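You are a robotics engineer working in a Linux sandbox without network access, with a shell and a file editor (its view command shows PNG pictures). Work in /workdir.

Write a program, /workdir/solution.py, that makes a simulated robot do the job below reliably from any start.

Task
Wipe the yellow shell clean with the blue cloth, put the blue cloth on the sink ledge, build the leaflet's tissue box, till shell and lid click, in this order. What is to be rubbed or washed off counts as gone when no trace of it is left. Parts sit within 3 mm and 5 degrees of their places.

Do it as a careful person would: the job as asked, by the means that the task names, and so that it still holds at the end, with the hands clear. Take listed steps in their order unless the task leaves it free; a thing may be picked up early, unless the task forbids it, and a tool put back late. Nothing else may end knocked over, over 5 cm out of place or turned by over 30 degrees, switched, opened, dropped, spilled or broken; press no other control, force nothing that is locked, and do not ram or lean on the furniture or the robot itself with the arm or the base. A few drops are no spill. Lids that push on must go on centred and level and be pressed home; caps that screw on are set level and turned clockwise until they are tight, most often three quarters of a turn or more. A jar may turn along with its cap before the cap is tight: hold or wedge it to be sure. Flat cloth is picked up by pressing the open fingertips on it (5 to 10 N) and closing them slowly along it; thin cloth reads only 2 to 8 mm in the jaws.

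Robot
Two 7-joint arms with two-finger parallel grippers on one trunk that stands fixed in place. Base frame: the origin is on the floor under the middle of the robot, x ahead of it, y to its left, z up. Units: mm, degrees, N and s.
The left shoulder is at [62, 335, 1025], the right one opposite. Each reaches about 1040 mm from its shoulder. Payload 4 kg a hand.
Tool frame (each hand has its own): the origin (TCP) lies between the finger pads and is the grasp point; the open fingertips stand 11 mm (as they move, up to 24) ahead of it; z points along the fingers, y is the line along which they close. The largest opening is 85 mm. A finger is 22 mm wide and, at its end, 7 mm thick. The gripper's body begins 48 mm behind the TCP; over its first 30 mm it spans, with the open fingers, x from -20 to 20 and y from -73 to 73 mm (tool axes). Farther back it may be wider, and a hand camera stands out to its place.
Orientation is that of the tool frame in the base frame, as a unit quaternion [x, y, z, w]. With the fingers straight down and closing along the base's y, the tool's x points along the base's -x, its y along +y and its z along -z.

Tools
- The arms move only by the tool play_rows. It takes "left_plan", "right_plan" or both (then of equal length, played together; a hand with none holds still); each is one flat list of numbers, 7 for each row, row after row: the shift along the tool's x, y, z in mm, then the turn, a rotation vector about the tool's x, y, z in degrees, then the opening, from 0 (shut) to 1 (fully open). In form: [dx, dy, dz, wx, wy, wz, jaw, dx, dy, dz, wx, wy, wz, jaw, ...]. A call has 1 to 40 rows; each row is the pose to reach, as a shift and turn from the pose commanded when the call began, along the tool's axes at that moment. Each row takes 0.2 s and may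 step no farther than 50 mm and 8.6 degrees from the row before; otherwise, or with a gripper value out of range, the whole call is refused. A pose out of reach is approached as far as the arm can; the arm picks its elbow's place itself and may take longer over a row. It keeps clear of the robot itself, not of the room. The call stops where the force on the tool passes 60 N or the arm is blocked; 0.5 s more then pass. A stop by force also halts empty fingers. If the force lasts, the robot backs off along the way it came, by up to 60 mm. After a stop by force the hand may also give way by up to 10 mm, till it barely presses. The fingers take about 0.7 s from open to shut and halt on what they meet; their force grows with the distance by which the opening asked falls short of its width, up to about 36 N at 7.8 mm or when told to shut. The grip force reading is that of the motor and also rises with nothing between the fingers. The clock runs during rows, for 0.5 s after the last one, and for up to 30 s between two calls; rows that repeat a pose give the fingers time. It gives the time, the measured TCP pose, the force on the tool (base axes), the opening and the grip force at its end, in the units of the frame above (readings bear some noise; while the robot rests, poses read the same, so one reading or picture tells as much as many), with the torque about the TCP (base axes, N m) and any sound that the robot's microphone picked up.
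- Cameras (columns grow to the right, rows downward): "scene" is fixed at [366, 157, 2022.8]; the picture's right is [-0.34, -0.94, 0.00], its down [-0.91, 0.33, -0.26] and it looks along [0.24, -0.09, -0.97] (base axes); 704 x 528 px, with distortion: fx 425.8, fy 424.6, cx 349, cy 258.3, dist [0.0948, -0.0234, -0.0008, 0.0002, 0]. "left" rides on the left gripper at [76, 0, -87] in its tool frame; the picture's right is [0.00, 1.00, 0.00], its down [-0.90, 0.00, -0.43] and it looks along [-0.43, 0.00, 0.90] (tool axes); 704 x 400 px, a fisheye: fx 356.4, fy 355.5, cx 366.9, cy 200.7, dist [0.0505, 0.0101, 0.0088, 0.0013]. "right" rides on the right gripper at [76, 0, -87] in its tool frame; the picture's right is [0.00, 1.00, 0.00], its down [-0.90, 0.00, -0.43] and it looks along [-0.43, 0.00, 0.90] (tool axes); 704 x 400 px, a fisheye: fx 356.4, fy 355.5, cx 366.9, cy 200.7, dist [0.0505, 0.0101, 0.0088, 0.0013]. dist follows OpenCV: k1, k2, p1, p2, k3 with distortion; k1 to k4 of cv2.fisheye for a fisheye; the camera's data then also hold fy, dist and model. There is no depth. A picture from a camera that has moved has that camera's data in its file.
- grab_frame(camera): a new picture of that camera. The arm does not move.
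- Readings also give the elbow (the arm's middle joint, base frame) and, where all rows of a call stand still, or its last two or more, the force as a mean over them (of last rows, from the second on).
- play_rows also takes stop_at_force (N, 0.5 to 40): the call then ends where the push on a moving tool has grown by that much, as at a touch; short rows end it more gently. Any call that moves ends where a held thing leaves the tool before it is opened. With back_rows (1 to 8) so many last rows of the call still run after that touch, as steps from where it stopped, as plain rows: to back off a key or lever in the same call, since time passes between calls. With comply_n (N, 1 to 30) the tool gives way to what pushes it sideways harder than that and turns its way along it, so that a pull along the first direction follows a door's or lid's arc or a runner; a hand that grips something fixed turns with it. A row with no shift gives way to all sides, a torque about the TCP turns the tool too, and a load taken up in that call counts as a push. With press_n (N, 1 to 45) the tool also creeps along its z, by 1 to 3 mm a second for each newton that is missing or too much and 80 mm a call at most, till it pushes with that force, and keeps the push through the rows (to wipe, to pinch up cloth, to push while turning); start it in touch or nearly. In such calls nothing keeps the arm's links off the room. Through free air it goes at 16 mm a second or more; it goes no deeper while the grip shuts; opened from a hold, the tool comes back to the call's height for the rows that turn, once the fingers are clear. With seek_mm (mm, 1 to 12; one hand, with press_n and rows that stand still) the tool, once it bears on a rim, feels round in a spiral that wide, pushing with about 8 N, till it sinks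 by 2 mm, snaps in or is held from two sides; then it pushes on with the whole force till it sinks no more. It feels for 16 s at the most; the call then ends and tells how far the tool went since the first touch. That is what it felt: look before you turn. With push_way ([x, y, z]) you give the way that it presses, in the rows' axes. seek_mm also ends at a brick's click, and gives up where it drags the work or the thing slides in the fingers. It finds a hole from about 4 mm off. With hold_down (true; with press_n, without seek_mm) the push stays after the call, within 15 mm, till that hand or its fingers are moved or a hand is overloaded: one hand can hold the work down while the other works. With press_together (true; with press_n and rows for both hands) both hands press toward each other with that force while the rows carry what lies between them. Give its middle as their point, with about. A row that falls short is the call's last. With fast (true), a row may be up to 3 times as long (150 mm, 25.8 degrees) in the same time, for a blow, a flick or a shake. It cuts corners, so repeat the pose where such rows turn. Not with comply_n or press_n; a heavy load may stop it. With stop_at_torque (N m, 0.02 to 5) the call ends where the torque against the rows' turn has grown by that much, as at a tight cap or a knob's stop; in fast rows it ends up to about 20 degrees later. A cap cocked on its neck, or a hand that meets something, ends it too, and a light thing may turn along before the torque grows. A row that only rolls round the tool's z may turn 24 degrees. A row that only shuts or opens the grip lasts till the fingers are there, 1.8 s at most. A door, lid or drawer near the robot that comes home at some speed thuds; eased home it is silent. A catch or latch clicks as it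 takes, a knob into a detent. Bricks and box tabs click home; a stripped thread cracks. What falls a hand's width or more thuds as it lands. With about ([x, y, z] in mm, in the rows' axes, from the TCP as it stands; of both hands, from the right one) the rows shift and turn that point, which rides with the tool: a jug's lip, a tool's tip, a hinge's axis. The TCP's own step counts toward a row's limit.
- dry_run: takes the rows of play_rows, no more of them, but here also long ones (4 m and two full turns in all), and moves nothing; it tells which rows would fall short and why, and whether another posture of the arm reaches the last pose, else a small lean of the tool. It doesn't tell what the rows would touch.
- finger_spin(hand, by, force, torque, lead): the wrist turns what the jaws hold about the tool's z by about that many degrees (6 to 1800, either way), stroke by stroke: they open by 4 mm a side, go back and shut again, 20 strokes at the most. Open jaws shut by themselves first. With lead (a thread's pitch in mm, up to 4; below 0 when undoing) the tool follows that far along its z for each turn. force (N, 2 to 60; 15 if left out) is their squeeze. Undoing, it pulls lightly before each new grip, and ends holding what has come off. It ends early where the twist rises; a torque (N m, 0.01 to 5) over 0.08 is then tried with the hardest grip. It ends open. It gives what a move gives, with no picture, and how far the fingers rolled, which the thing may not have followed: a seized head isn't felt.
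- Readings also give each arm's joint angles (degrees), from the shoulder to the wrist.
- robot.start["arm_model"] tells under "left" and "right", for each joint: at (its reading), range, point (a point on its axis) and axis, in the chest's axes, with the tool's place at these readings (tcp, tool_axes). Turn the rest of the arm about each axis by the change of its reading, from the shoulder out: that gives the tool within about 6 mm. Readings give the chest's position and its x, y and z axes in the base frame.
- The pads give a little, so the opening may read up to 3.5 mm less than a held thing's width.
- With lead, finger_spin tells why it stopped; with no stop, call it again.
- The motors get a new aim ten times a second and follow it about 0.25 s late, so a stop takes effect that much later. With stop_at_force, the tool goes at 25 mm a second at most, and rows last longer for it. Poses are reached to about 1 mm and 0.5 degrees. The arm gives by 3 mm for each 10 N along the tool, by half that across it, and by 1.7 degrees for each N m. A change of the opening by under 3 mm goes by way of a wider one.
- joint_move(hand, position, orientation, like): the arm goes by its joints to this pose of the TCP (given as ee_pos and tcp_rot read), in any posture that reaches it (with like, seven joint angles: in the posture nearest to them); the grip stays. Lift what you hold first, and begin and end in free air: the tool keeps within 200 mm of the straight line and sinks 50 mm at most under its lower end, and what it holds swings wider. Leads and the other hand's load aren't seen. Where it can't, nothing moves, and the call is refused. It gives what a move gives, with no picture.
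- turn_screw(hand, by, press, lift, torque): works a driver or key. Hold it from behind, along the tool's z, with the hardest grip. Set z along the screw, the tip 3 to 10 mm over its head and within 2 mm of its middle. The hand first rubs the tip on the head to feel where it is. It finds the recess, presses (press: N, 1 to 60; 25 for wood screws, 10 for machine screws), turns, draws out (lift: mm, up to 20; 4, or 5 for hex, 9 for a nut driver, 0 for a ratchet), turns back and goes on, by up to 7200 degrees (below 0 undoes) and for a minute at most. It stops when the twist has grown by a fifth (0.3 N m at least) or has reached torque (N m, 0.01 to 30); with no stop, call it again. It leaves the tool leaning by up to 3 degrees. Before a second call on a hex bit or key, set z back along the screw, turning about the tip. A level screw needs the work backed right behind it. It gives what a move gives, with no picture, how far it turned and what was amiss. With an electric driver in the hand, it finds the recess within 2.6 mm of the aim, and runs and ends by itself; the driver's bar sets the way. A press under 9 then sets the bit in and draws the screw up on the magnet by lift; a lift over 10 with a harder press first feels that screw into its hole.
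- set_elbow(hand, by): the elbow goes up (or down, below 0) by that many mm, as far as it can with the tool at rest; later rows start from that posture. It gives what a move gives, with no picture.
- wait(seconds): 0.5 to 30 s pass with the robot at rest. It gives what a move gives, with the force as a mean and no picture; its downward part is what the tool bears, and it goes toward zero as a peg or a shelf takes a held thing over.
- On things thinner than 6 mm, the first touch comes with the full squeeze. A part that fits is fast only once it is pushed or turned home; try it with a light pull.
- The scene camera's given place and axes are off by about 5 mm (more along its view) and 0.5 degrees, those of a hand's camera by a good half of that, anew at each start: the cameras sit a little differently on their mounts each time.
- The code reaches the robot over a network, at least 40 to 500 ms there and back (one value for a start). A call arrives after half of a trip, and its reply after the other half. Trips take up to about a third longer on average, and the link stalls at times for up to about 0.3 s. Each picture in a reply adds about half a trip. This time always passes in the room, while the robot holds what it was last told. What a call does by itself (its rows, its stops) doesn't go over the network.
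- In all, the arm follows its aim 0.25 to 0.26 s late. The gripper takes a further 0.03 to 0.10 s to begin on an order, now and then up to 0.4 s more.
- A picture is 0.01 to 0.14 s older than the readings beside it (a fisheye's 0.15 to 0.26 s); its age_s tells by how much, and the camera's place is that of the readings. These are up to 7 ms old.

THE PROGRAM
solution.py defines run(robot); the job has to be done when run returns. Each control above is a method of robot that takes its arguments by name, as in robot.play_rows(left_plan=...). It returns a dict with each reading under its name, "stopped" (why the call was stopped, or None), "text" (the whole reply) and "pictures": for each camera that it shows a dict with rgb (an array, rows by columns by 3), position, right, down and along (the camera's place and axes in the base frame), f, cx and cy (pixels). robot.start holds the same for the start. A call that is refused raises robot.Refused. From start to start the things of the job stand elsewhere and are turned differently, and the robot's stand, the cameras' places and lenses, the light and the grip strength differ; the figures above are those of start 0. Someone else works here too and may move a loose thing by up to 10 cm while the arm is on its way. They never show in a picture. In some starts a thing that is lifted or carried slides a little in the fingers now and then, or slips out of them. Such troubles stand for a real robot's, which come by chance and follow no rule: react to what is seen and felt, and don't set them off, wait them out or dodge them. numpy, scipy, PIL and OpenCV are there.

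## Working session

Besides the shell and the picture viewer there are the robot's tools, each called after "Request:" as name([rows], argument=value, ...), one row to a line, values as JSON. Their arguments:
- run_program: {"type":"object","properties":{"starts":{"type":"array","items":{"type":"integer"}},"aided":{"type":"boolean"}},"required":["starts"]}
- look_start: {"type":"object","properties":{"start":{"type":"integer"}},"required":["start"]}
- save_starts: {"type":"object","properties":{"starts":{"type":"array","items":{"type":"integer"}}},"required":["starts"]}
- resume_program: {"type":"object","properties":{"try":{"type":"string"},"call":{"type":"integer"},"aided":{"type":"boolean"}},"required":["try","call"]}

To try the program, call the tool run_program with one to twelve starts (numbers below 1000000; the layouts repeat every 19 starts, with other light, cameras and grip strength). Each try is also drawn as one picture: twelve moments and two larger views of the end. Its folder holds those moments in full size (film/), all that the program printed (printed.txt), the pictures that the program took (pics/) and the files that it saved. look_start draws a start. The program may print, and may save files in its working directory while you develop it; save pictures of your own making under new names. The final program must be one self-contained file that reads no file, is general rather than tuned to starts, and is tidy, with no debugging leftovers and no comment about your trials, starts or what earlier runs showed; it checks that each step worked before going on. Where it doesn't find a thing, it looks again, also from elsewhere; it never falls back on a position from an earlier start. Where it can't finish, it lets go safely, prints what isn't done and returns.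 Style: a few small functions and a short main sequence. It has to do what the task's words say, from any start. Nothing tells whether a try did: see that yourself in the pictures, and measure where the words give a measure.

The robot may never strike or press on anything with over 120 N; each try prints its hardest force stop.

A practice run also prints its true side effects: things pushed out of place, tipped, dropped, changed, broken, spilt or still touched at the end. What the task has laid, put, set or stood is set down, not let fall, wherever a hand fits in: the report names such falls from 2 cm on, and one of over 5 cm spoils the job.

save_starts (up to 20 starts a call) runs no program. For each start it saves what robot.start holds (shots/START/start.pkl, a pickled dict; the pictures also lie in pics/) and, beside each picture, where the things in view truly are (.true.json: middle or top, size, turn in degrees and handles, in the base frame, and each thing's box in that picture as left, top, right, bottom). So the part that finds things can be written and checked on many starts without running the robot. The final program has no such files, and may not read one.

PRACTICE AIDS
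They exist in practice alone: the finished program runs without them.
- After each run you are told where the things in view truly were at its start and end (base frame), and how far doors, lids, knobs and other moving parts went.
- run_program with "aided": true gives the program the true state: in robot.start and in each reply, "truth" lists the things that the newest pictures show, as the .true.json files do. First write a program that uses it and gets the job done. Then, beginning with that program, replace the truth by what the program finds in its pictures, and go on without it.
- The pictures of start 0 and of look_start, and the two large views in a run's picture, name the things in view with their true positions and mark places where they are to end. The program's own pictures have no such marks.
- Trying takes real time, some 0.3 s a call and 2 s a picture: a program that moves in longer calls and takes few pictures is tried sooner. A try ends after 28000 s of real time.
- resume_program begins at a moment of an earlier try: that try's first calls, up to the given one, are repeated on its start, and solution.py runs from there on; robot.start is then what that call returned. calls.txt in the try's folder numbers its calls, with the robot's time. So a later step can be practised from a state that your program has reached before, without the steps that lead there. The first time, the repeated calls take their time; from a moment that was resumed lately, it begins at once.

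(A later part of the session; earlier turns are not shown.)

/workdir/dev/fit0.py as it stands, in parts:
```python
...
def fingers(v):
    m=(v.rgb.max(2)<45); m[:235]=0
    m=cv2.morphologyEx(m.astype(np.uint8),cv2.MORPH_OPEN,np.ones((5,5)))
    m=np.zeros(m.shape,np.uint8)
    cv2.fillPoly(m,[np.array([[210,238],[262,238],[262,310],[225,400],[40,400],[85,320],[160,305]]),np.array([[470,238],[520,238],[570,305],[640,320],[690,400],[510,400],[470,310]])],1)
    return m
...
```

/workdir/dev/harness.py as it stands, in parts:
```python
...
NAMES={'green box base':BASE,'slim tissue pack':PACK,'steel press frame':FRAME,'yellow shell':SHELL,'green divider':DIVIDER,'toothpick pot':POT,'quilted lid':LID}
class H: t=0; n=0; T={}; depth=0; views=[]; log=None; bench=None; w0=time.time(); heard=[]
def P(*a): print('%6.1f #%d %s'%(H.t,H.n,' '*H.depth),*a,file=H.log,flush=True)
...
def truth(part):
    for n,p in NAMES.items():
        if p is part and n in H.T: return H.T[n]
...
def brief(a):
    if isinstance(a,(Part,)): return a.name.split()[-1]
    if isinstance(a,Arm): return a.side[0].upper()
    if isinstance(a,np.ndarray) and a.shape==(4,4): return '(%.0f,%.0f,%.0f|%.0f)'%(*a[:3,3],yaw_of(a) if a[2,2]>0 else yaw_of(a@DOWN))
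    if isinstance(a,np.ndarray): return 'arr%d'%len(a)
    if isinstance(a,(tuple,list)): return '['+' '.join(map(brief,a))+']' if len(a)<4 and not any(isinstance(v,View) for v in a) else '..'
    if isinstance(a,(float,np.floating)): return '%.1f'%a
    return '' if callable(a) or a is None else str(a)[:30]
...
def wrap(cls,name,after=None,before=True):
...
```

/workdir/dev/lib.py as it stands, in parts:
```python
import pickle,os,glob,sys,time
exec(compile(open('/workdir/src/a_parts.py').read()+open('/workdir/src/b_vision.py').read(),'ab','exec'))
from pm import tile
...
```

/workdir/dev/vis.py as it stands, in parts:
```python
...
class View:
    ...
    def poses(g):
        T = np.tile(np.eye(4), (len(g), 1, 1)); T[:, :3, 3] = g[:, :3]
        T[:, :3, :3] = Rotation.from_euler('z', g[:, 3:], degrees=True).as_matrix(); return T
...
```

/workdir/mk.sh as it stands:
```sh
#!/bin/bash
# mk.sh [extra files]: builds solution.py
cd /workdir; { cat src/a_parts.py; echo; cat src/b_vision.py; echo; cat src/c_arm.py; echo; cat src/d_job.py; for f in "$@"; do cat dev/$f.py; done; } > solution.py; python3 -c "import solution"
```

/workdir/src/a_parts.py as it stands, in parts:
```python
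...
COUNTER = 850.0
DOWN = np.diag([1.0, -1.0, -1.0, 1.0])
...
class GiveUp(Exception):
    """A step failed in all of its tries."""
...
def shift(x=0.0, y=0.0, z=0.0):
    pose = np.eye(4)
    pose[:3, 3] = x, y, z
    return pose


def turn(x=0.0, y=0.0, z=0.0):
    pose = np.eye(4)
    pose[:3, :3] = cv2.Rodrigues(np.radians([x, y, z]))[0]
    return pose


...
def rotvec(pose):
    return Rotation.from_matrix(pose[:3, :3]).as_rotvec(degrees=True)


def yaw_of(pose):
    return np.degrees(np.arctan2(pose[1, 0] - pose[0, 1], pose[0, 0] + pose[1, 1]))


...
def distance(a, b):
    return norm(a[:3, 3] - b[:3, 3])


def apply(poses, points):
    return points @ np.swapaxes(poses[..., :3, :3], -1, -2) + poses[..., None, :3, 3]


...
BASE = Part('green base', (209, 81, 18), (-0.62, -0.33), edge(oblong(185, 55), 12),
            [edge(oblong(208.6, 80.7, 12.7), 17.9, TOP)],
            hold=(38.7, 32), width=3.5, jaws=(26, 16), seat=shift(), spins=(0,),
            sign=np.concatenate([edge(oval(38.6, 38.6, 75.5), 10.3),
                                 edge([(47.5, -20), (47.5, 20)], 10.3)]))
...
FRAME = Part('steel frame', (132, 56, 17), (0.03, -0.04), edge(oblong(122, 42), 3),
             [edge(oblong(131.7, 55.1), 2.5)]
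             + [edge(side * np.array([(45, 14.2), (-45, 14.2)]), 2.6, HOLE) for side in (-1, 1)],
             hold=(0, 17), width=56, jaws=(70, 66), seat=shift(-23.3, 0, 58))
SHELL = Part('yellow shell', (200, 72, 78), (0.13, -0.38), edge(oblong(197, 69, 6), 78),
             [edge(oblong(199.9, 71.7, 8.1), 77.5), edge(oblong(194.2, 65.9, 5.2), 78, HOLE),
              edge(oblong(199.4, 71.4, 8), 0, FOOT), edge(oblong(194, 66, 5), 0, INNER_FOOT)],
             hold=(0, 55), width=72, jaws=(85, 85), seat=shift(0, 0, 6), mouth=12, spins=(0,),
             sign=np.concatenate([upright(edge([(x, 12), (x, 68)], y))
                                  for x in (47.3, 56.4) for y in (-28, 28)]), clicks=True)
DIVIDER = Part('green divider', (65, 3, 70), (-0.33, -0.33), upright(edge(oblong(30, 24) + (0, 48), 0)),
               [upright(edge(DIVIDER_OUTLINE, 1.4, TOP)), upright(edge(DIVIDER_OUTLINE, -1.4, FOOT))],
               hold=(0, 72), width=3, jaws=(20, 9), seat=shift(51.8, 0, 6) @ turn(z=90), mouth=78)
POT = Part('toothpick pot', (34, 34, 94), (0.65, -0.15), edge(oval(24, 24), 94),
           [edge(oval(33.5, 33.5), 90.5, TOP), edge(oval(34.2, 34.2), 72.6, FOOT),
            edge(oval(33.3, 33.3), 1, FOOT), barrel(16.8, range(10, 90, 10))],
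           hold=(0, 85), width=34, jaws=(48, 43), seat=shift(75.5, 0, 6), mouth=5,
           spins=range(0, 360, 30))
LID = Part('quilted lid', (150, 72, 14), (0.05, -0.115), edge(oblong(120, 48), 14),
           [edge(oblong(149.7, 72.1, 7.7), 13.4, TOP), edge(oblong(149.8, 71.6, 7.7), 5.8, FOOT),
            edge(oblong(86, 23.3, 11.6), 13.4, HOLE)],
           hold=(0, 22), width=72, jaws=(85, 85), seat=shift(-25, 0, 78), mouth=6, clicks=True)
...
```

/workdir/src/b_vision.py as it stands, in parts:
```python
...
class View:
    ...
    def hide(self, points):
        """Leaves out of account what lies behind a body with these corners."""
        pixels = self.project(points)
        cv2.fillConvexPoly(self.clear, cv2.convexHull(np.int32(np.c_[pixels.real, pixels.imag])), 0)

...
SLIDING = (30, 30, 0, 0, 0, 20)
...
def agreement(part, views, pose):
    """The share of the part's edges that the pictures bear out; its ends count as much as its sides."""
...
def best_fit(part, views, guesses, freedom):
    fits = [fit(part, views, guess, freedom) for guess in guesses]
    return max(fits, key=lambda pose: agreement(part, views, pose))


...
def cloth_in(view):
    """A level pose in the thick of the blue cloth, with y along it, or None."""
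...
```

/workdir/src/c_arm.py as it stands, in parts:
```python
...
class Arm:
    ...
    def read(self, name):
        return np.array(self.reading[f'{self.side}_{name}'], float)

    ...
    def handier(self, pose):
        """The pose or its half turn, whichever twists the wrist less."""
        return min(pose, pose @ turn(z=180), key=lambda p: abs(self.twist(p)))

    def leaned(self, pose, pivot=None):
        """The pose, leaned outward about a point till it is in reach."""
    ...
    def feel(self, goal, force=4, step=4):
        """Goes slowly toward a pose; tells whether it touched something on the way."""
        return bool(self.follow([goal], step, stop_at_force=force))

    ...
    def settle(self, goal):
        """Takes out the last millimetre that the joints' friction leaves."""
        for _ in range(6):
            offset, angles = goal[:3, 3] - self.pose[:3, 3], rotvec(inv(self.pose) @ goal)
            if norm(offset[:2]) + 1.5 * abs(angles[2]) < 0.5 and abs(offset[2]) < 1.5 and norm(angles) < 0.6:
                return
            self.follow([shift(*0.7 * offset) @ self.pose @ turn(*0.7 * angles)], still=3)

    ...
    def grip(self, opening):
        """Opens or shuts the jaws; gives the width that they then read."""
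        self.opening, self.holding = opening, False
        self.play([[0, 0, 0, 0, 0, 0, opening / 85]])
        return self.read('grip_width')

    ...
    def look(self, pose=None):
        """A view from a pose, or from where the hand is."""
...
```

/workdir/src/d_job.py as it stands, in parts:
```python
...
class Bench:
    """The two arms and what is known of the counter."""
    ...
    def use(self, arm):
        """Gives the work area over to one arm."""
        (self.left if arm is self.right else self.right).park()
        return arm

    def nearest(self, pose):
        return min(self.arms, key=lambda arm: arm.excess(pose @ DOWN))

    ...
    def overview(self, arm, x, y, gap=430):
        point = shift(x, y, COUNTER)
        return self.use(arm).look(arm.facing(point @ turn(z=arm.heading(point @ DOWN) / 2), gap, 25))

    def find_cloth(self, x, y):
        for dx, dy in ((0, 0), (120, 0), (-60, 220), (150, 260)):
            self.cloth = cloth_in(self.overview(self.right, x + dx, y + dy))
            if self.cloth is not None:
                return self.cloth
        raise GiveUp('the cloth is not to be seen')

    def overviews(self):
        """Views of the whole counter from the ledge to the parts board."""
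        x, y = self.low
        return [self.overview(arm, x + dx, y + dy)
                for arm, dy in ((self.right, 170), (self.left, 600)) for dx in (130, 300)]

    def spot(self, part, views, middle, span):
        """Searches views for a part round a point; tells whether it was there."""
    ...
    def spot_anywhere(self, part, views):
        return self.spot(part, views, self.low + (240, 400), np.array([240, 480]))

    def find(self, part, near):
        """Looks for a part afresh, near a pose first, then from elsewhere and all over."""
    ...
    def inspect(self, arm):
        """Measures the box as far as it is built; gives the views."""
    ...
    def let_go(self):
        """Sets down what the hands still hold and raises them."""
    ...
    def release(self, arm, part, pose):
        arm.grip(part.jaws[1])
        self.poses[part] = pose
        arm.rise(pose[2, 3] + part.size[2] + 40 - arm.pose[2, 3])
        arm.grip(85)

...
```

```bash
cd /workdir; cat > dev/ed.py <<'EOF'
class F:
    def __init__(s,n): s.p='/workdir/src/'+{'a':'a_parts','b':'b_vision','c':'c_arm','d':'d_job'}.get(n,n)+'.py'; s.s=open(s.p).read()
    def rep(s,a,b):
        assert s.s.count(a)==1,(s.s.count(a),a); s.s=s.s.replace(a,b); open(s.p,'w').write(s.s)
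    def cut(s,a,b,new):
        assert s.s.count(a)==1,(s.s.count(a),a); i=s.s.index(a); j=s.s.index(b,i) if b else len(s.s); s.s=s.s[:i]+new+s.s[j:]; open(s.p,'w').write(s.s)
EOF
cd dev; python3 - <<'EOF'
from ed import F
d=F('d')
d.cut('    def find_cloth(','    def overviews','''    def find_cloth(self, near):
        for dx, dy in ((0, 0), (100, 0), (0, 220), (150, 260)):
            self.cloth = cloth_in(self.overview(self.right, near[0, 3] + dx, near[1, 3] + dy))
            if self.cloth is not None:
                return self.cloth
        raise GiveUp('the cloth is not to be seen')

''')
d.rep("self.find_cloth(470, -440)","self.find_cloth(shift(470, -440))")
d.rep("self.find_cloth(*self.right.pose[:2, 3])","self.find_cloth(self.ledge)")
d.cut('    def find(self','    def calibrate','''    def find(self, part, near):
        """Looks for a part afresh, near a pose first, then from elsewhere and all over."""
        arm, middle = self.nearest(near), near[:2, 3]
        for offsets in (((-20, -70), (30, 70)), ((-110, 30), (90, -30))):
            views = [self.overview(arm, *(middle + offset), 340) for offset in offsets]
            if self.spot(part, views, middle, 200):
                return
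        if not self.spot_anywhere(part, self.overviews()):
            raise GiveUp(f'the {part.name} is not to be seen')

''')
d.rep('''                busy = [arm for arm in self.arms if arm.opening < 85]
                near = busy[0].pose if busy else self.poses[part]
                self.let_go()
                self.find(part, near)
''','''                self.let_go()
                self.find(part, self.poses[part])
''')
d.rep("if agreement(part, views, pose) < 0.4:\n            return False","if agreement(part, views, pose) < 0.5:\n            return False")
d.cut('    def inspect(','    def in_hand','''    def inspect(self, arm):
        """Measures the box as far as it is built; gives the views."""
        anchor = SHELL if SHELL in self.built else BASE
        for _ in range(3):
            guess = self.poses[anchor]
            top = arm.handier(guess @ shift(z=anchor.size[2]) @ DOWN)
            views = [self.use(arm).look(arm.leaned(top @ shift(x, y, -105), top))
                     for x, y in ((20, -18), (-15, 18))]
            for view in views:
                for part in self.built[self.built.index(anchor) + 1:]:
                    if anchor is BASE or part in (POT, LID):
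                        view.hide(apply(self.poses[part], part.body))
            pose = best_fit(anchor, views, [guess @ shift(x) for x in range(-18, 19, 6)], SLIDING)
            found = agreement(anchor, views, pose) > 0.55
            if not found:
                self.find(anchor, guess)
                pose = self.poses[anchor]
            box = shift(*pose[:2, 3], COUNTER) @ turn(z=yaw_of(pose))
            self.poses.update({part: box @ part.seat for part in self.built})
            if found:
                return views
        raise GiveUp('the box is not to be made out')

''')
d.rep("-80 < yaw_of(face) < 35","-80 < yaw_of(face) < 20")
d.rep('''        starts = [start @ turn(z=spin) for spin in part.spins]
''','''        starts = [start @ turn(z=spin) for spin in part.spins]
        if part is POT and distance(start, goal) < 30:
            starts = [start @ turn(z=yaw_of(goal) - yaw_of(start))]
''')
d.rep("if gap < (40 if part is DIVIDER else 4 if part.clicks else 2.8):","if gap < {DIVIDER: 40, FRAME: 8, SHELL: 4.5, LID: 4.5}.get(part, 3):")
d.rep('''        self.release(arm, part, self.poses[BASE] @ part.seat)
''','''        if part is FRAME:
            self.square_stack(arm)
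        self.release(arm, part, self.poses[BASE] @ part.seat)
''')
d.rep('''    def height_of(''','''    def square_stack(self, arm):
        """Lines the frame and the pack up in the middle of the base, between the fingers."""
        arm.grip(80)
        goal = arm.handier(self.poses[BASE] @ FRAME.seat @ shift(z=4) @ DOWN)
        goal = min(goal, goal @ turn(z=180), key=lambda pose: norm(rotvec(inv(arm.pose) @ pose)))
        arm.feel(goal)
        arm.settle(goal)
        arm.grip(53)

    def height_of(''')
d.rep("goal = arm.handier(self.poses[BASE] @ FRAME.seat @ shift(z=4) @ DOWN)","goal = self.poses[BASE] @ FRAME.seat @ shift(z=4) @ DOWN")
d.rep('''        arm = self.right
        for _ in range(4):
            view = arm.look''','''        arm = self.right
        for _ in range(4):
            view = arm.look''')
b=F('b')
b.rep("if depth.max() < 5:","if depth.max() < 6.5:")
b.rep('''    blue = cv2.GaussianBlur(np.float32(blue), (0, 0), 2)
''','''    blue = cv2.GaussianBlur(np.float32(blue * (points[..., 1] < 100)), (0, 0), 2)
''')
h=F('../dev/harness')
h.rep('''        for x in d.get('truth',[]): H.T[x['name']]=x
''','''        for x in d.get('truth',[]):
            o=H.T.get(x['name']); p=NAMES.get(x['name'])
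            if o and p and H.bench:
                A=min(H.bench.arms,key=lambda a:norm(np.subtract(d.get(a.side+'_ee_pos',a.pose[:3,3]),x['centre'])))
                if p is H.held and A.holding and A.side+'_tcp_rot' in d:
                    T=shift(*d[A.side+'_ee_pos']); T[:3,:3]=Rotation.from_quat(d[A.side+'_tcp_rot']).as_matrix(); q=(inv(T)@np.r_[x['centre'],1])[:3]
                    if H.q is not None and norm(q-H.q)>2.5: P('   ~SLID',brief(p),q-H.q,'tilt',x['tilt'],'tcp',brief(T),'w',d[A.side+'_grip_width'])
                    H.q=q
                elif norm(np.subtract(x['centre'],o['centre']))>(12 if p is H.held else 2.5) or abs(x['tilt']-o['tilt'])>5:
                    P('   ~MOVED',brief(p),o['centre'],'->',x['centre'],'yaw',o['yaw'],x['yaw'],'tilt',x['tilt'],'tcp',np.round(d.get(A.side+'_ee_pos',[])))
            H.T[x['name']]=x
''')
h.rep("class H: t=0;","class H: held=None; q=None; t=0;")
h.rep("wrap(Bench,'grasp',lambda b,r,arm,p,*a:'%s w","wrap(Bench,'grasp',lambda b,r,arm,p,*a:setattr(H,'held',p) or setattr(H,'q',(inv(arm.pose)@np.r_[truth(p)['centre'],1])[:3] if truth(p) else None) or '%s w")
EOF
cat > nowipe.py <<'EOF'
Bench.wipe_shell=Bench.cloth_to_ledge=lambda self:None
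EOF
cd ..; ./mk.sh harness nowipe
```

```text
(no output)
```

Request:
run_program(starts=[20,21,22,23,24,25,26,27,28,29,30,31], aided=true)

```text
start 20: the program ran to its end; ended at 920 s after 587 calls; force stops 0; side effects: slim base on the floor; slim shell on the floor; slim pack on the floor; slim press on the floor; slim pot on the floor; picture: runs/015_start20/film.png
truly, at the start (base frame, mm): blue cloth middle [494.0, -553.0, 856.0], its own corners [[445.0, -440.0, 851.0], [447.0, -458.0, 860.0], [461.0, -443.0, 857.0], [459.0, -448.0, 855.0]], 27% lying open; yellow shell middle [528.0, -256.0, 889.0], turned -101.0 degrees; sink ledge top [487.0, -585.0, 850.0], turned -90.0 degrees; green box base middle [733.0, -303.0, 859.0], turned -91.0 degrees; slim tissue pack middle [711.0, 59.0, 876.0], turned -118.0 degrees; steel press frame middle [510.0, 340.0, 880.0], turned -90.0 degrees; green divider middle [565.0, 213.0, 894.0], turned -90.0 degrees; toothpick pot middle [641.0, -300.0, 897.0], turned -60.0 degrees; quilted lid middle [608.0, 340.0, 879.0], turned -90.0 degrees
truly, at the end (base frame, mm): blue cloth middle [494.0, -553.0, 856.0], its own corners [[445.0, -440.0, 851.0], [447.0, -458.0, 860.0], [461.0, -443.0, 857.0], [459.0, -448.0, 855.0]], 27% lying open; yellow shell middle [152.0, -327.0, 45.0], turned -25.0 degrees; sink ledge top [487.0, -585.0, 850.0], turned -90.0 degrees; green box base middle [152.0, -327.0, 9.0], turned -25.0 degrees; slim tissue pack middle [131.0, -319.0, 32.0], turned 155.0 degrees; steel press frame middle [181.0, -131.0, 44.0], turned 159.0 degrees; green divider middle [216.0, -354.0, 86.0], turned -29.0 degrees; toothpick pot middle [226.0, -183.0, 17.0], turned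 -91.0 degrees; quilted lid middle [608.0, 340.0, 879.0], turned -90.0 degrees; pine parts board middle [610.0, 305.0, 861.0], turned -90.0 degrees
truly, parts that move: towel dispenser cover turns from 0 (shut) to 80 (open) degrees: 0 at the start, 0 to 0 on the way, 0 at the end
steel frame: it is not in its place; trying again
steel frame: it is not in its place; trying again
toothpick pot: it slipped out of the fingers; trying again
toothpick pot: it is not in its place; trying again
toothpick pot: the fingers met something; trying again
toothpick pot: the fingers met something; trying again
toothpick pot: the fingers met something; trying again
toothpick pot: the fingers met something; trying again
Stopped: the toothpick pot could not be handled. Not done: building the box.

start 21: the program ran to its end; ended at 820 s after 504 calls; force stops 0; side effects: none; picture: runs/015_start21/film.png
truly, at the start (base frame, mm): blue cloth middle [444.0, -503.0, 856.0], its own corners [[395.0, -390.0, 851.0], [397.0, -408.0, 860.0], [411.0, -393.0, 857.0], [409.0, -398.0, 855.0]], 27% lying open; yellow shell middle [493.0, -199.0, 889.0], turned 94.0 degrees; sink ledge top [437.0, -535.0, 850.0], turned -90.0 degrees; green box base middle [737.0, -251.0, 859.0], turned 64.0 degrees; slim tissue pack middle [535.0, 71.0, 876.0], turned 125.0 degrees; steel press frame middle [447.0, 333.0, 880.0], turned -90.0 degrees; green divider middle [502.0, 206.0, 894.0], turned -90.0 degrees; toothpick pot middle [594.0, -80.0, 897.0], turned -123.0 degrees; quilted lid middle [545.0, 333.0, 879.0], turned -90.0 degrees; pine parts board middle [547.0, 298.0, 861.0], turned -90.0 degrees
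truly, at the end (base frame, mm): blue cloth middle [444.0, -503.0, 856.0], its own corners [[395.0, -390.0, 851.0], [397.0, -408.0, 860.0], [411.0, -393.0, 857.0], [409.0, -398.0, 855.0]], 27% lying open; yellow shell middle [566.0, 35.0, 895.0], turned 13.0 degrees; sink ledge top [437.0, -535.0, 850.0], turned -90.0 degrees; green box base middle [566.0, 35.0, 859.0], turned 13.0 degrees; slim tissue pack middle [541.0, 29.0, 882.0], turned -167.0 degrees; steel press frame middle [541.0, 28.0, 916.0], turned -167.0 degrees; green divider middle [617.0, 46.0, 891.0], turned -167.0 degrees; toothpick pot middle [640.0, 53.0, 903.0], turned -158.0 degrees; quilted lid middle [545.0, 334.0, 879.0], turned -90.0 degrees; pine parts board middle [547.0, 299.0, 861.0], turned -90.0 degrees; sink plug middle [710.0, 530.0, 873.0], turned -90.0 degrees
truly, parts that move: towel dispenser cover turns from 0 (shut) to 80 (open) degrees: 0 at the start, 0 to 0 on the way, 0 at the end
toothpick pot: it is not in its place; trying again
toothpick pot: the fingers met something; trying again
toothpick pot: the fingers met something; trying again
toothpick pot: the fingers met something; trying again
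toothpick pot: the fingers met something; trying again
toothpick pot: the fingers met something; trying again
Stopped: the toothpick pot could not be handled. Not done: building the box.

start 22: the program ran to its end; ended at 786 s after 392 calls; force stops 0; side effects: none; picture: runs/015_start22/film.png
truly, at the start (base frame, mm): blue cloth middle [394.0, -453.0, 856.0], its own corners [[345.0, -340.0, 851.0], [347.0, -358.0, 860.0], [361.0, -343.0, 857.0], [359.0, -348.0, 855.0]], 27% lying open; yellow shell middle [405.0, -165.0, 889.0], turned -72.0 degrees; sink ledge top [387.0, -485.0, 850.0], turned -90.0 degrees; green box base middle [609.0, -106.0, 859.0], turned -6.0 degrees; slim tissue pack middle [614.0, 298.0, 884.0], turned 6.0 degrees; steel press frame middle [410.0, 440.0, 880.0], turned -90.0 degrees; green divider middle [465.0, 313.0, 894.0], turned -90.0 degrees; toothpick pot middle [618.0, -10.0, 897.0], turned -28.0 degrees; quilted lid middle [508.0, 440.0, 879.0], turned -90.0 degrees
truly, at the end (base frame, mm): blue cloth middle [394.0, -453.0, 856.0], its own corners [[345.0, -340.0, 851.0], [347.0, -358.0, 860.0], [361.0, -343.0, 857.0], [359.0, -348.0, 855.0]], 27% lying open; yellow shell middle [463.0, 76.0, 895.0], turned 107.0 degrees; sink ledge top [387.0, -485.0, 850.0], turned -90.0 degrees; green box base middle [463.0, 76.0, 859.0], turned 107.0 degrees; slim tissue pack middle [470.0, 53.0, 882.0], turned -73.0 degrees; steel press frame middle [471.0, 50.0, 916.0], turned 107.0 degrees; green divider middle [447.0, 126.0, 891.0], turned -73.0 degrees; toothpick pot middle [437.0, 147.0, 906.0], turned 61.0 degrees; quilted lid middle [508.0, 440.0, 879.0], turned -90.0 degrees; pine parts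 board middle [510.0, 405.0, 861.0], turned -90.0 degrees; sponge middle [705.0, 445.0, 866.0]; sink plug middle [660.0, 580.0, 873.0], turned -90.0 degrees
truly, parts that move: towel dispenser cover turns from 0 (shut) to 80 (open) degrees: 0 at the start, 0 to 0 on the way, 0 at the end; soap pump slides from 0 (shut) to 14 (open) mm: -0 at the start, -0 to -0 on the way, -0 at the end
toothpick pot: it is not in its place; trying again
toothpick pot: it is not where it was; trying again
toothpick pot: it is not where it was; trying again
toothpick pot: it is not where it was; trying again
toothpick pot: it is not where it was; trying again
toothpick pot: it is not where it was; trying again
Stopped: the toothpick pot could not be handled. Not done: building the box.

start 23: the program ran to its end; ended at 917 s after 546 calls; force stops 0; side effects: none; picture: runs/015_start23/film.png
truly, at the start (base frame, mm): blue cloth middle [444.0, -403.0, 856.0], its own corners [[395.0, -290.0, 851.0], [397.0, -308.0, 860.0], [411.0, -293.0, 857.0], [409.0, -298.0, 855.0]], 27% lying open; yellow shell middle [468.0, -139.0, 889.0], turned -83.0 degrees; sink ledge top [437.0, -435.0, 850.0], turned -90.0 degrees; green box base middle [703.0, -43.0, 859.0], turned 174.0 degrees; slim tissue pack middle [518.0, 132.0, 876.0], turned -33.0 degrees; steel press frame middle [449.0, 450.0, 880.0], turned -92.0 degrees; green divider middle [499.0, 321.0, 894.0], turned -92.0 degrees; toothpick pot middle [498.0, 12.0, 897.0], turned -65.0 degrees; quilted lid middle [547.0, 447.0, 879.0], turned -92.0 degrees; pine parts board middle [547.0, 412.0, 861.0], turned -92.0 degrees
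truly, at the end (base frame, mm): blue cloth middle [444.0, -403.0, 856.0], its own corners [[395.0, -290.0, 851.0], [397.0, -308.0, 860.0], [411.0, -293.0, 857.0], [409.0, -298.0, 855.0]], 27% lying open; yellow shell middle [610.0, 26.0, 895.0], turned 106.0 degrees; sink ledge top [437.0, -435.0, 850.0], turned -90.0 degrees; green box base middle [610.0, 26.0, 859.0], turned 107.0 degrees; slim tissue pack middle [617.0, 3.0, 882.0], turned -73.0 degrees; steel press frame middle [616.0, 5.0, 916.0], turned 107.0 degrees; green divider middle [595.0, 76.0, 891.0], turned -74.0 degrees; toothpick pot middle [588.0, 99.0, 903.0], turned -151.0 degrees; quilted lid middle [547.0, 447.0, 879.0], turned -92.0 degrees; pine parts board middle [547.0, 412.0, 861.0], turned -92.0 degrees
steel frame: it is not in its place; trying again
toothpick pot: it is not in its place; trying again
toothpick pot: the fingers met something; trying again
toothpick pot: the fingers met something; trying again
toothpick pot: the fingers met something; trying again
toothpick pot: the fingers met something; trying again
toothpick pot: the fingers met something; trying again
Stopped: the toothpick pot could not be handled. Not done: building the box.

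start 24: the program ran to its end; ended at 731 s after 462 calls; force stops 0; side effects: none; picture: runs/015_start24/film.png
truly, at the start (base frame, mm): blue cloth middle [444.0, -453.0, 856.0], its own corners [[395.0, -340.0, 851.0], [397.0, -358.0, 860.0], [411.0, -343.0, 857.0], [409.0, -348.0, 855.0]], 27% lying open; yellow shell middle [505.0, -138.0, 889.0], turned -42.0 degrees; sink ledge top [437.0, -485.0, 850.0], turned -90.0 degrees; green box base middle [686.0, -136.0, 859.0], turned 90.0 degrees; slim tissue pack middle [582.0, 121.0, 876.0], turned 160.0 degrees; steel press frame middle [460.0, 440.0, 880.0], turned -90.0 degrees; green divider middle [515.0, 313.0, 894.0], turned -90.0 degrees; toothpick pot middle [557.0, 17.0, 897.0], turned -178.0 degrees; quilted lid middle [558.0, 440.0, 879.0], turned -90.0 degrees; pine parts board middle [560.0, 405.0, 861.0], turned -90.0 degrees; sink plug middle [710.0, 580.0, 873.0], turned -90.0 degrees; dish brush middle [715.0, 765.0, 870.0], turned -85.0 degrees; sponge middle [755.0, 445.0, 866.0]; mug middle [830.0, 605.0, 897.0], turned 140.0 degrees
truly, at the end (base frame, mm): blue cloth middle [444.0, -453.0, 856.0], its own corners [[395.0, -340.0, 851.0], [397.0, -358.0, 860.0], [411.0, -343.0, 857.0], [409.0, -348.0, 855.0]], 27% lying open; yellow shell middle [463.0, -111.0, 895.0], turned -88.0 degrees; sink ledge top [437.0, -485.0, 850.0], turned -90.0 degrees; green box base middle [463.0, -111.0, 859.0], turned -88.0 degrees; slim tissue pack middle [461.0, -86.0, 882.0], turned 92.0 degrees; steel press frame middle [462.0, -87.0, 916.0], turned 92.0 degrees; green divider middle [465.0, -163.0, 891.0], turned -88.0 degrees; toothpick pot middle [471.0,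 -185.0, 905.0], turned 69.0 degrees; quilted lid middle [558.0, 440.0, 879.0], turned -90.0 degrees; pine parts board middle [560.0, 405.0, 861.0], turned -90.0 degrees
truly, parts that move: towel dispenser cover turns from 0 (shut) to 80 (open) degrees: 0 at the start, 0 to 0 on the way, 0 at the end
toothpick pot: it is not in its place; trying again
toothpick pot: the fingers met something; trying again
toothpick pot: the fingers met something; trying again
toothpick pot: the fingers met something; trying again
toothpick pot: it is not where it was; trying again
toothpick pot: it is not where it was; trying again
Stopped: the toothpick pot could not be handled. Not done: building the box.

start 25: the program ran to its end; ended at 437 s after 267 calls; force stops 0; side effects: none; picture: runs/015_start25/film.png
truly, at the start (base frame, mm): blue cloth middle [594.0, -553.0, 856.0], its own corners [[545.0, -440.0, 851.0], [547.0, -458.0, 860.0], [561.0, -443.0, 857.0], [559.0, -448.0, 855.0]], 27% lying open; yellow shell middle [671.0, -224.0, 889.0], turned -164.0 degrees; sink ledge top [587.0, -585.0, 850.0], turned -90.0 degrees; green box base middle [733.0, 55.0, 859.0], turned 162.0 degrees; slim tissue pack middle [810.0, 340.0, 884.0], turned -90.0 degrees; steel press frame middle [610.0, 340.0, 880.0], turned -90.0 degrees; green divider middle [665.0, 213.0, 894.0], turned -90.0 degrees; toothpick pot middle [665.0, -356.0, 897.0], turned -80.0 degrees; quilted lid middle [708.0, 340.0, 879.0], turned -90.0 degrees
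truly, at the end (base frame, mm): blue cloth middle [594.0, -553.0, 856.0], its own corners [[545.0, -440.0, 851.0], [547.0, -458.0, 860.0], [561.0, -443.0, 857.0], [559.0, -448.0, 855.0]], 27% lying open; yellow shell middle [671.0, -224.0, 889.0], turned -164.0 degrees; sink ledge top [587.0, -585.0, 850.0], turned -90.0 degrees; green box base middle [598.0, 38.0, 859.0], turned -90.0 degrees; slim tissue pack middle [813.0, 340.0, 884.0], turned -91.0 degrees; steel press frame middle [610.0, 340.0, 880.0], turned -90.0 degrees; green divider middle [665.0, 213.0, 894.0], turned -90.0 degrees; toothpick pot middle [665.0, -356.0, 897.0], turned -80.0 degrees; quilted lid middle [708.0, 340.0, 879.0], turned -90.0 degrees; pine parts board middle [710.0, 305.0, 861.0], turned -90.0 degrees
truly, parts that move: soap pump slides from 0 (shut) to 14 (open) mm: -0 at the start, -0 to -0 on the way, -0 at the end
tissue pack: the grasp missed; trying again
tissue pack: the grasp missed; trying again
tissue pack: the grasp missed; trying again
tissue pack: the grasp missed; trying again
tissue pack: the grasp missed; trying again
tissue pack: the grasp missed; trying again
Stopped: the tissue pack could not be handled. Not done: building the box.

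start 26: the program ran to its end; ended at 579 s after 374 calls; force stops 0; side effects: none; picture: runs/015_start26/film.png
truly, at the start (base frame, mm): blue cloth middle [444.0, -403.0, 856.0], its own corners [[395.0, -290.0, 851.0], [397.0, -308.0, 860.0], [411.0, -293.0, 857.0], [409.0, -298.0, 855.0]], 27% lying open; yellow shell middle [552.0, -34.0, 889.0], turned 41.0 degrees; sink ledge top [437.0, -435.0, 850.0], turned -90.0 degrees; green box base middle [692.0, 187.0, 859.0], turned -80.0 degrees; slim tissue pack middle [493.0, 213.0, 876.0], turned 139.0 degrees; steel press frame middle [460.0, 490.0, 880.0], turned -90.0 degrees; green divider middle [515.0, 363.0, 894.0], turned -90.0 degrees; toothpick pot middle [698.0, 5.0, 897.0], turned -110.0 degrees; quilted lid middle [558.0, 490.0, 879.0], turned -90.0 degrees; pine parts board middle [560.0, 455.0, 861.0], turned -90.0 degrees
truly, at the end (base frame, mm): blue cloth middle [444.0, -403.0, 856.0], its own corners [[395.0, -290.0, 851.0], [397.0, -308.0, 860.0], [411.0, -293.0, 857.0], [409.0, -298.0, 855.0]], 27% lying open; yellow shell middle [687.0, 180.0, 896.0], turned 105.0 degrees; sink ledge top [437.0, -435.0, 850.0], turned -90.0 degrees; green box base middle [686.0, 180.0, 859.0], turned 105.0 degrees; slim tissue pack middle [690.0, 155.0, 882.0], turned 105.0 degrees; steel press frame middle [692.0, 153.0, 916.0], turned 103.0 degrees; green divider middle [674.0, 230.0, 891.0], turned -75.0 degrees; toothpick pot middle [698.0, 5.0, 897.0], turned -110.0 degrees; quilted lid middle [558.0, 490.0, 879.0], turned -90.0 degrees; pine parts board middle [560.0, 455.0, 861.0], turned -90.0 degrees
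truly, parts that move: towel dispenser cover turns from 0 (shut) to 80 (open) degrees: 0 at the start, 0 to 0 on the way, 0 at the end; soap pump slides from 0 (shut) to 14 (open) mm: -0 at the start, -0 to -0 on the way, -0 at the end
green divider: it is not in its place; trying again
green divider: the fingers met something; trying again
green divider: it is not where it was; trying again
green divider: the fingers met something; trying again
green divider: it is not where it was; trying again
green divider: it is not where it was; trying again
Stopped: the green divider could not be handled. Not done: building the box.

start 27: the program ran to its end; ended at 780 s after 411 calls; force stops 0; side effects: none; picture: runs/015_start27/film.png
truly, at the start (base frame, mm): blue cloth middle [444.0, -553.0, 856.0], its own corners [[395.0, -440.0, 851.0], [397.0, -458.0, 860.0], [411.0, -443.0, 857.0], [409.0, -448.0, 855.0]], 27% lying open; yellow shell middle [567.0, -326.0, 889.0], turned -106.0 degrees; sink ledge top [437.0, -585.0, 850.0], turned -90.0 degrees; green box base middle [570.0, -6.0, 859.0], turned 53.0 degrees; slim tissue pack middle [642.0, 332.0, 884.0], turned -91.0 degrees; steel press frame middle [442.0, 336.0, 880.0], turned -91.0 degrees; green divider middle [494.0, 208.0, 894.0], turned -91.0 degrees; toothpick pot middle [708.0, -316.0, 897.0], turned 48.0 degrees; quilted lid middle [540.0, 334.0, 879.0], turned -91.0 degrees; pine parts board middle [541.0, 299.0, 861.0], turned -91.0 degrees; tissue box leaflet middle [947.0, 114.0, 983.0], turned -83.0 degrees; sponge middle [755.0, 345.0, 866.0]
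truly, at the end (base frame, mm): blue cloth middle [444.0, -553.0, 856.0], its own corners [[395.0, -440.0, 851.0], [397.0, -458.0, 860.0], [411.0, -443.0, 857.0], [409.0, -448.0, 855.0]], 27% lying open; yellow shell middle [578.0, 22.0, 895.0], turned 59.0 degrees; sink ledge top [437.0, -585.0, 850.0], turned -90.0 degrees; green box base middle [578.0, 22.0, 859.0], turned 59.0 degrees; slim tissue pack middle [565.0, 1.0, 882.0], turned -121.0 degrees; steel press frame middle [564.0, 4.0, 916.0], turned -121.0 degrees; green divider middle [604.0, 67.0, 891.0], turned -120.0 degrees; toothpick pot middle [613.0, 91.0, 906.0], turned 47.0 degrees; quilted lid middle [540.0, 334.0, 879.0], turned -91.0 degrees; pine parts board middle [541.0, 299.0, 861.0], turned -91.0 degrees; sink plug middle [710.0, 480.0, 873.0], turned -90.0 degrees
truly, parts that move: towel dispenser cover turns from 0 (shut) to 80 (open) degrees: 0 at the start, 0 to 0 on the way, 0 at the end; soap pump slides from 0 (shut) to 14 (open) mm: -0 at the start, -0 to -0 on the way, -0 at the end
toothpick pot: it is not in its place; trying again
toothpick pot: it is not where it was; trying again
toothpick pot: the fingers met something; trying again
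toothpick pot: the fingers met something; trying again
toothpick pot: it is not where it was; trying again
toothpick pot: the fingers met something; trying again
Stopped: the toothpick pot could not be handled. Not done: building the box.

start 28: the program ran to its end; ended at 1094 s after 594 calls; force stops 0; side effects: none; picture: runs/015_start28/film.png
truly, at the start (base frame, mm): blue cloth middle [394.0, -403.0, 856.0], its own corners [[345.0, -290.0, 851.0], [347.0, -308.0, 860.0], [361.0, -293.0, 857.0], [359.0, -298.0, 855.0]], 27% lying open; yellow shell middle [493.0, -109.0, 889.0], turned -75.0 degrees; sink ledge top [387.0, -435.0, 850.0], turned -90.0 degrees; green box base middle [511.0, 101.0, 859.0], turned -173.0 degrees; slim tissue pack middle [457.0, 253.0, 876.0], turned 76.0 degrees; steel press frame middle [410.0, 490.0, 880.0], turned -90.0 degrees; green divider middle [465.0, 363.0, 894.0], turned -90.0 degrees; toothpick pot middle [623.0, -160.0, 897.0], turned -17.0 degrees; quilted lid middle [508.0, 490.0, 879.0], turned -90.0 degrees
truly, at the end (base frame, mm): blue cloth middle [394.0, -403.0, 856.0], its own corners [[345.0, -290.0, 851.0], [347.0, -308.0, 860.0], [361.0, -293.0, 857.0], [359.0, -298.0, 855.0]], 27% lying open; yellow shell middle [594.0, 144.0, 895.0], turned 151.0 degrees; sink ledge top [387.0, -435.0, 850.0], turned -90.0 degrees; green box base middle [594.0, 144.0, 859.0], turned 151.0 degrees; slim tissue pack middle [616.0, 132.0, 882.0], turned -29.0 degrees; steel press frame middle [622.0, 129.0, 916.0], turned 151.0 degrees; green divider middle [549.0, 169.0, 891.0], turned -29.0 degrees; toothpick pot middle [520.0, 166.0, 909.0], turned 5.0 degrees; quilted lid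 middle [508.0, 490.0, 879.0], turned -90.0 degrees; pine parts board middle [510.0, 455.0, 861.0], turned -90.0 degrees; sponge middle [705.0, 495.0, 866.0]; sink plug middle [660.0, 630.0, 873.0], turned -90.0 degrees
toothpick pot: it is not in its place; trying again
toothpick pot: it would not go in; trying again
toothpick pot: it is not in its place; trying again
toothpick pot: it is not in its place; trying again
toothpick pot: it is not in its place; trying again
toothpick pot: it is not where it was; trying again
Stopped: the toothpick pot could not be handled. Not done: building the box.

start 29: the program ran to its end; ended at 866 s after 442 calls; force stops 0; side effects: none; picture: runs/015_start29/film.png
truly, at the start (base frame, mm): blue cloth middle [494.0, -453.0, 856.0], its own corners [[445.0, -340.0, 851.0], [447.0, -358.0, 860.0], [461.0, -343.0, 857.0], [459.0, -348.0, 855.0]], 27% lying open; yellow shell middle [495.0, -4.0, 889.0], turned -86.0 degrees; sink ledge top [487.0, -485.0, 850.0], turned -90.0 degrees; green box base middle [675.0, -61.0, 859.0], turned -137.0 degrees; slim tissue pack middle [690.0, 150.0, 876.0], turned 64.0 degrees; steel press frame middle [492.0, 419.0, 880.0], turned -87.0 degrees; green divider middle [554.0, 295.0, 894.0], turned -87.0 degrees; toothpick pot middle [559.0, -233.0, 897.0], turned -78.0 degrees; quilted lid middle [590.0, 425.0, 879.0], turned -87.0 degrees; pine parts board middle [594.0, 390.0, 861.0], turned -87.0 degrees
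truly, at the end (base frame, mm): blue cloth middle [494.0, -453.0, 856.0], its own corners [[445.0, -340.0, 851.0], [447.0, -358.0, 860.0], [461.0, -343.0, 857.0], [459.0, -348.0, 855.0]], 27% lying open; yellow shell middle [553.0, 28.0, 895.0], turned 135.0 degrees; sink ledge top [487.0, -485.0, 850.0], turned -90.0 degrees; green box base middle [553.0, 28.0, 859.0], turned 135.0 degrees; slim tissue pack middle [569.0, 12.0, 882.0], turned -45.0 degrees; steel press frame middle [573.0, 8.0, 916.0], turned 135.0 degrees; green divider middle [516.0, 64.0, 891.0], turned -45.0 degrees; toothpick pot middle [495.0, 79.0, 905.0], turned -110.0 degrees; quilted lid middle [590.0, 425.0, 879.0], turned -87.0 degrees; pine parts board middle [594.0, 390.0, 861.0], turned -87.0 degrees
truly, parts that move: towel dispenser cover turns from 0 (shut) to 80 (open) degrees: 0 at the start, 0 to 0 on the way, 0 at the end
yellow shell: it is not where it was; trying again
toothpick pot: it is not in its place; trying again
toothpick pot: it is not where it was; trying again
toothpick pot: the fingers met something; trying again
toothpick pot: it is not where it was; trying again
toothpick pot: the fingers met something; trying again
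toothpick pot: the fingers met something; trying again
Stopped: the toothpick pot could not be handled. Not done: building the box.

start 30: the program ran to its end; ended at 642 s after 373 calls; force stops 0; side effects: none; picture: runs/015_start30/film.png
truly, at the start (base frame, mm): blue cloth middle [394.0, -403.0, 856.0], its own corners [[345.0, -290.0, 851.0], [347.0, -308.0, 860.0], [361.0, -293.0, 857.0], [359.0, -298.0, 855.0]], 27% lying open; yellow shell middle [445.0, -184.0, 889.0], turned 74.0 degrees; sink ledge top [387.0, -435.0, 850.0], turned -90.0 degrees; green box base middle [563.0, 34.0, 859.0], turned -4.0 degrees; slim tissue pack middle [609.0, 217.0, 876.0], turned -48.0 degrees; steel press frame middle [410.0, 490.0, 880.0], turned -90.0 degrees; green divider middle [465.0, 363.0, 894.0], turned -90.0 degrees; toothpick pot middle [566.0, -182.0, 897.0], turned 179.0 degrees; quilted lid middle [508.0, 490.0, 879.0], turned -90.0 degrees
truly, at the end (base frame, mm): blue cloth middle [394.0, -403.0, 856.0], its own corners [[345.0, -290.0, 851.0], [347.0, -308.0, 860.0], [361.0, -293.0, 857.0], [359.0, -298.0, 855.0]], 27% lying open; yellow shell middle [563.0, 33.0, 895.0], turned -4.0 degrees; sink ledge top [387.0, -435.0, 850.0], turned -90.0 degrees; green box base middle [563.0, 33.0, 859.0], turned -4.0 degrees; slim tissue pack middle [539.0, 35.0, 882.0], turned -4.0 degrees; steel press frame middle [540.0, 35.0, 916.0], turned 176.0 degrees; green divider middle [614.0, 30.0, 891.0], turned 176.0 degrees; toothpick pot middle [515.0, -96.0, 867.0], turned 160.0 degrees; quilted lid middle [508.0, 490.0, 879.0], turned -90.0 degrees; pine parts board middle [510.0, 455.0, 861.0], turned -90.0 degrees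; sponge middle [705.0, 495.0, 866.0]; sink plug middle [660.0, 630.0, 873.0], turned -90.0 degrees
truly, parts that move: towel dispenser cover turns from 0 (shut) to 80 (open) degrees: 0 at the start, 0 to 0 on the way, 0 at the end
steel frame: it slipped out of the fingers; trying again
toothpick pot: it slipped out of the fingers; trying again
Stopped: the toothpick pot is not to be seen. Not done: building the box.

start 31: the program ran to its end; ended at 779 s after 446 calls; force stops 0; side effects: none; picture: runs/015_start31/film.png
truly, at the start (base frame, mm): blue cloth middle [394.0, -403.0, 856.0], its own corners [[345.0, -290.0, 851.0], [347.0, -308.0, 860.0], [361.0, -293.0, 857.0], [359.0, -298.0, 855.0]], 27% lying open; yellow shell middle [512.0, -93.0, 889.0], turned 143.0 degrees; sink ledge top [387.0, -435.0, 850.0], turned -90.0 degrees; green box base middle [429.0, 189.0, 859.0], turned -85.0 degrees; slim tissue pack middle [616.0, 297.0, 881.0], turned 138.0 degrees; steel press frame middle [410.0, 490.0, 880.0], turned -90.0 degrees; green divider middle [465.0, 363.0, 894.0], turned -90.0 degrees; toothpick pot middle [539.0, 129.0, 897.0], turned -17.0 degrees; quilted lid middle [508.0, 490.0, 879.0], turned -90.0 degrees; pine parts board middle [510.0, 455.0, 861.0], turned -90.0 degrees
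truly, at the end (base frame, mm): blue cloth middle [394.0, -403.0, 856.0], its own corners [[345.0, -290.0, 851.0], [347.0, -308.0, 860.0], [361.0, -293.0, 857.0], [359.0, -298.0, 855.0]], 27% lying open; yellow shell middle [453.0, 202.0, 895.0], turned -6.0 degrees; sink ledge top [387.0, -435.0, 850.0], turned -90.0 degrees; green box base middle [453.0, 202.0, 859.0], turned -6.0 degrees; slim tissue pack middle [429.0, 204.0, 882.0], turned 174.0 degrees; steel press frame middle [431.0, 205.0, 916.0], turned 175.0 degrees; green divider middle [504.0, 196.0, 891.0], turned -6.0 degrees; toothpick pot middle [528.0, 194.0, 903.0], turned -48.0 degrees; quilted lid middle [508.0, 490.0, 879.0], turned -90.0 degrees; pine parts board middle [510.0, 455.0, 861.0], turned -90.0 degrees; sponge middle [705.0, 495.0, 866.0]; sink plug middle [660.0, 630.0, 873.0], turned -90.0 degrees
truly, parts that move: soap pump slides from 0 (shut) to 14 (open) mm: -0 at the start, -0 to -0 on the way, -0 at the end
toothpick pot: it is not in its place; trying again
toothpick pot: the fingers met something; trying again
toothpick pot: the fingers met something; trying again
toothpick pot: the fingers met something; trying again
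toothpick pot: it is not where it was; trying again
toothpick pot: the fingers met something; trying again
Stopped: the toothpick pot could not be handled. Not done: building the box.
```

```bash
cd /workdir; for s in 21 23 31 29; do grep -A7 -m1 "insert True.*" <(sed -n '/fit_in pot/,$p' runs/015_start$s/log.txt) | sed 's/  */ /g' | cut -c1-140 | grep -v "let_go\|!!" | head -5; done; t=$(grep -m1 -n "floor\|fit_in pot" runs/015_start20/log.txt | cut -d: -f1); sed -n "$t,\$p" runs/015_start20/log.txt | grep "MOVED base\|SLID\|!!\|MOVED pot" | sed 's/  */ /g' | cut -c1-140 | head -24
```

```text
 573.3 #337 = insert True true off seat [-1. -0.3 0. ] yaw 18 tilt 0
 575.8 #339 ~MOVED shell [519.0, 31.0, 895.0] -> [531.0, 34.0, 920.0] yaw 15.0 15.0 tilt 16 tcp [592. 50. 990.]
 575.8 #339 ~MOVED base [519.0, 31.0, 859.0] -> [541.0, 37.0, 885.0] yaw 15.0 15.0 tilt 16 tcp [592. 50. 990.]
 575.8 #339 ~MOVED pack [496.0, 25.0, 882.0] -> [511.0, 29.0, 900.0] yaw -165.0 -165.0 tilt 16 tcp [592. 50. 990.]
 575.8 #339 ~MOVED frame [494.0, 24.0, 916.0] -> [500.0, 26.0, 933.0] yaw -165.0 -165.0 tilt 16 tcp [592. 50. 990.]
 610.4 #357 = insert True true off seat [-0.8 -0.7 0. ] yaw -45 tilt 1
 613.1 #359 ~MOVED shell [596.0, -36.0, 895.0] -> [600.0, -23.0, 919.0] yaw 75.0 75.0 tilt 15 tcp [616. 36. 989.]
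 613.1 #359 ~MOVED base [596.0, -36.0, 859.0] -> [603.0, -13.0, 885.0] yaw 75.0 75.0 tilt 15 tcp [616. 36. 989.]
 613.1 #359 ~MOVED pack [590.0, -58.0, 882.0] -> [596.0, -40.0, 901.0] yaw -105.0 -105.0 tilt 15 tcp [616. 36. 989.]
 613.1 #359 ~MOVED frame [590.0, -60.0, 916.0] -> [593.0, -51.0, 933.0] yaw 75.0 75.0 tilt 15 tcp [616. 36. 989.]
 485.9 #270 = insert True true off seat [-0.2 0.4 0. ] yaw -50 tilt 0
 488.6 #272 ~MOVED shell [429.0, 189.0, 895.0] -> [429.0, 180.0, 895.0] yaw -85.0 -85.0 tilt 0 tcp [436. 114. 991.]
 488.6 #272 ~MOVED base [429.0, 189.0, 859.0] -> [429.0, 180.0, 859.0] yaw -85.0 -86.0 tilt 0 tcp [436. 114. 991.]
 488.6 #272 ~MOVED pack [426.0, 214.0, 882.0] -> [427.0, 202.0, 882.0] yaw 95.0 94.0 tilt 0 tcp [436. 114. 991.]
 488.6 #272 ~MOVED frame [426.0, 216.0, 916.0] -> [427.0, 205.0, 916.0] yaw 95.0 94.0 tilt 0 tcp [436. 114. 991.]
 623.6 #307 = insert True true off seat [0.9 0. 0. ] yaw -54 tilt 0
 626.7 #309 ~MOVED shell [572.0, 9.0, 895.0] -> [561.0, 19.0, 921.0] yaw 135.0 135.0 tilt 16 tcp [517. 63. 990.]
 626.7 #309 ~MOVED base [572.0, 9.0, 859.0] -> [554.0, 26.0, 886.0] yaw 135.0 135.0 tilt 16 tcp [517. 63. 990.]
 626.7 #309 ~MOVED pack [589.0, -7.0, 882.0] -> [575.0, 6.0, 901.0] yaw -45.0 -45.0 tilt 16 tcp [517. 63. 990.]
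 626.7 #309 ~MOVED frame [591.0, -10.0, 916.0] -> [585.0, -4.0, 933.0] yaw 135.0 135.0 tilt 16 tcp [517. 63. 990.]
 621.9 #391 ~SLID pot [ 2.6 55.4 126.3] tilt 2 tcp (616,-244,1062|8) w 0.0
 621.9 #391 !! Setback insert it slipped out of the fingers
 680.4 #431 ~MOVED base [542.0, 27.0, 859.0] -> [534.0, 5.0, 885.0] yaw -105.0 -105.0 tilt 16 tcp [521. -46. 989.]
 680.4 #431 ~MOVED pot [522.0, -47.0, 903.0] -> [519.0, -53.0, 948.0] yaw 26.0 24.0 tilt 16 tcp [521. -46. 989.]
 681.8 #432 ~MOVED base [534.0, 5.0, 885.0] -> [533.0, 2.0, 859.0] yaw -105.0 -105.0 tilt 0 tcp [520. -47. 989.]
 681.8 #432 ~MOVED pot [519.0, -53.0, 948.0] -> [514.0, -70.0, 903.0] yaw 24.0 17.0 tilt 1 tcp [520. -47. 989.]
 687.3 #438 !! Setback fit_in it is not in its place
 720.4 #461 !! Setback grasp the fingers met something
 722.6 #463 ~MOVED base [533.0, 2.0, 859.0] -> [529.0, -18.0, 882.0] yaw -105.0 -106.0 tilt 14 tcp [514. -71. 991.]
 722.6 #463 ~MOVED pot [513.0, -71.0, 904.0] -> [511.0, -78.0, 942.0] yaw 17.0 16.0 tilt 14 tcp [514. -71. 991.]
 729.0 #464 ~MOVED base [529.0, -18.0, 882.0] -> [527.0, -25.0, 890.0] yaw -106.0 -106.0 tilt 18 tcp [514. -71. 992.]
 729.0 #464 ~MOVED pot [511.0, -78.0, 942.0] -> [511.0, -78.0, 955.0] yaw 16.0 15.0 tilt 20 tcp [514. -71. 992.]
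 731.6 #465 ~MOVED base [527.0, -25.0, 890.0] -> [523.0, -42.0, 859.0] yaw -106.0 -116.0 tilt 0 tcp [ 464. -147. 1079.]
 731.6 #465 ~MOVED pot [511.0, -78.0, 955.0] -> [490.0, -110.0, 903.0] yaw 15.0 4.0 tilt 0 tcp [ 464. -147. 1079.]
 790.0 #501 !! Setback grasp the fingers met something
 792.1 #503 ~MOVED base [523.0, -43.0, 860.0] -> [515.0, -61.0, 882.0] yaw -116.0 -118.0 tilt 14 tcp [ 489. -110. 991.]
 792.1 #503 ~MOVED pot [490.0, -110.0, 904.0] -> [486.0, -117.0, 943.0] yaw 4.0 2.0 tilt 14 tcp [ 489. -110. 991.]
 798.5 #504 ~MOVED base [515.0, -61.0, 882.0] -> [511.0, -67.0, 889.0] yaw -118.0 -118.0 tilt 18 tcp [ 490. -110. 991.]
 798.5 #504 ~MOVED pot [486.0, -117.0, 943.0] -> [486.0, -115.0, 954.0] yaw 2.0 -1.0 tilt 23 tcp [ 490. -110. 991.]
 800.7 #505 ~MOVED base [511.0, -67.0, 889.0] -> [492.0, -115.0, 859.0] yaw -118.0 -136.0 tilt 0 tcp [ 443. -187. 1079.]
 800.7 #505 ~MOVED pot [486.0, -115.0, 954.0] -> [437.0, -168.0, 903.0] yaw -1.0 -12.0 tilt 0 tcp [ 443. -187. 1079.]
 852.7 #543 !! Setback grasp the fingers met something
 855.0 #545 ~MOVED base [491.0, -116.0, 860.0] -> [479.0, -126.0, 859.0] yaw -136.0 -139.0 tilt 0 tcp [ 438. -167. 992.]
 855.0 #545 ~MOVED pot [437.0, -168.0, 904.0] -> [423.0, -176.0, 903.0] yaw -12.0 -14.0 tilt 1 tcp [ 438. -167. 992.]
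```

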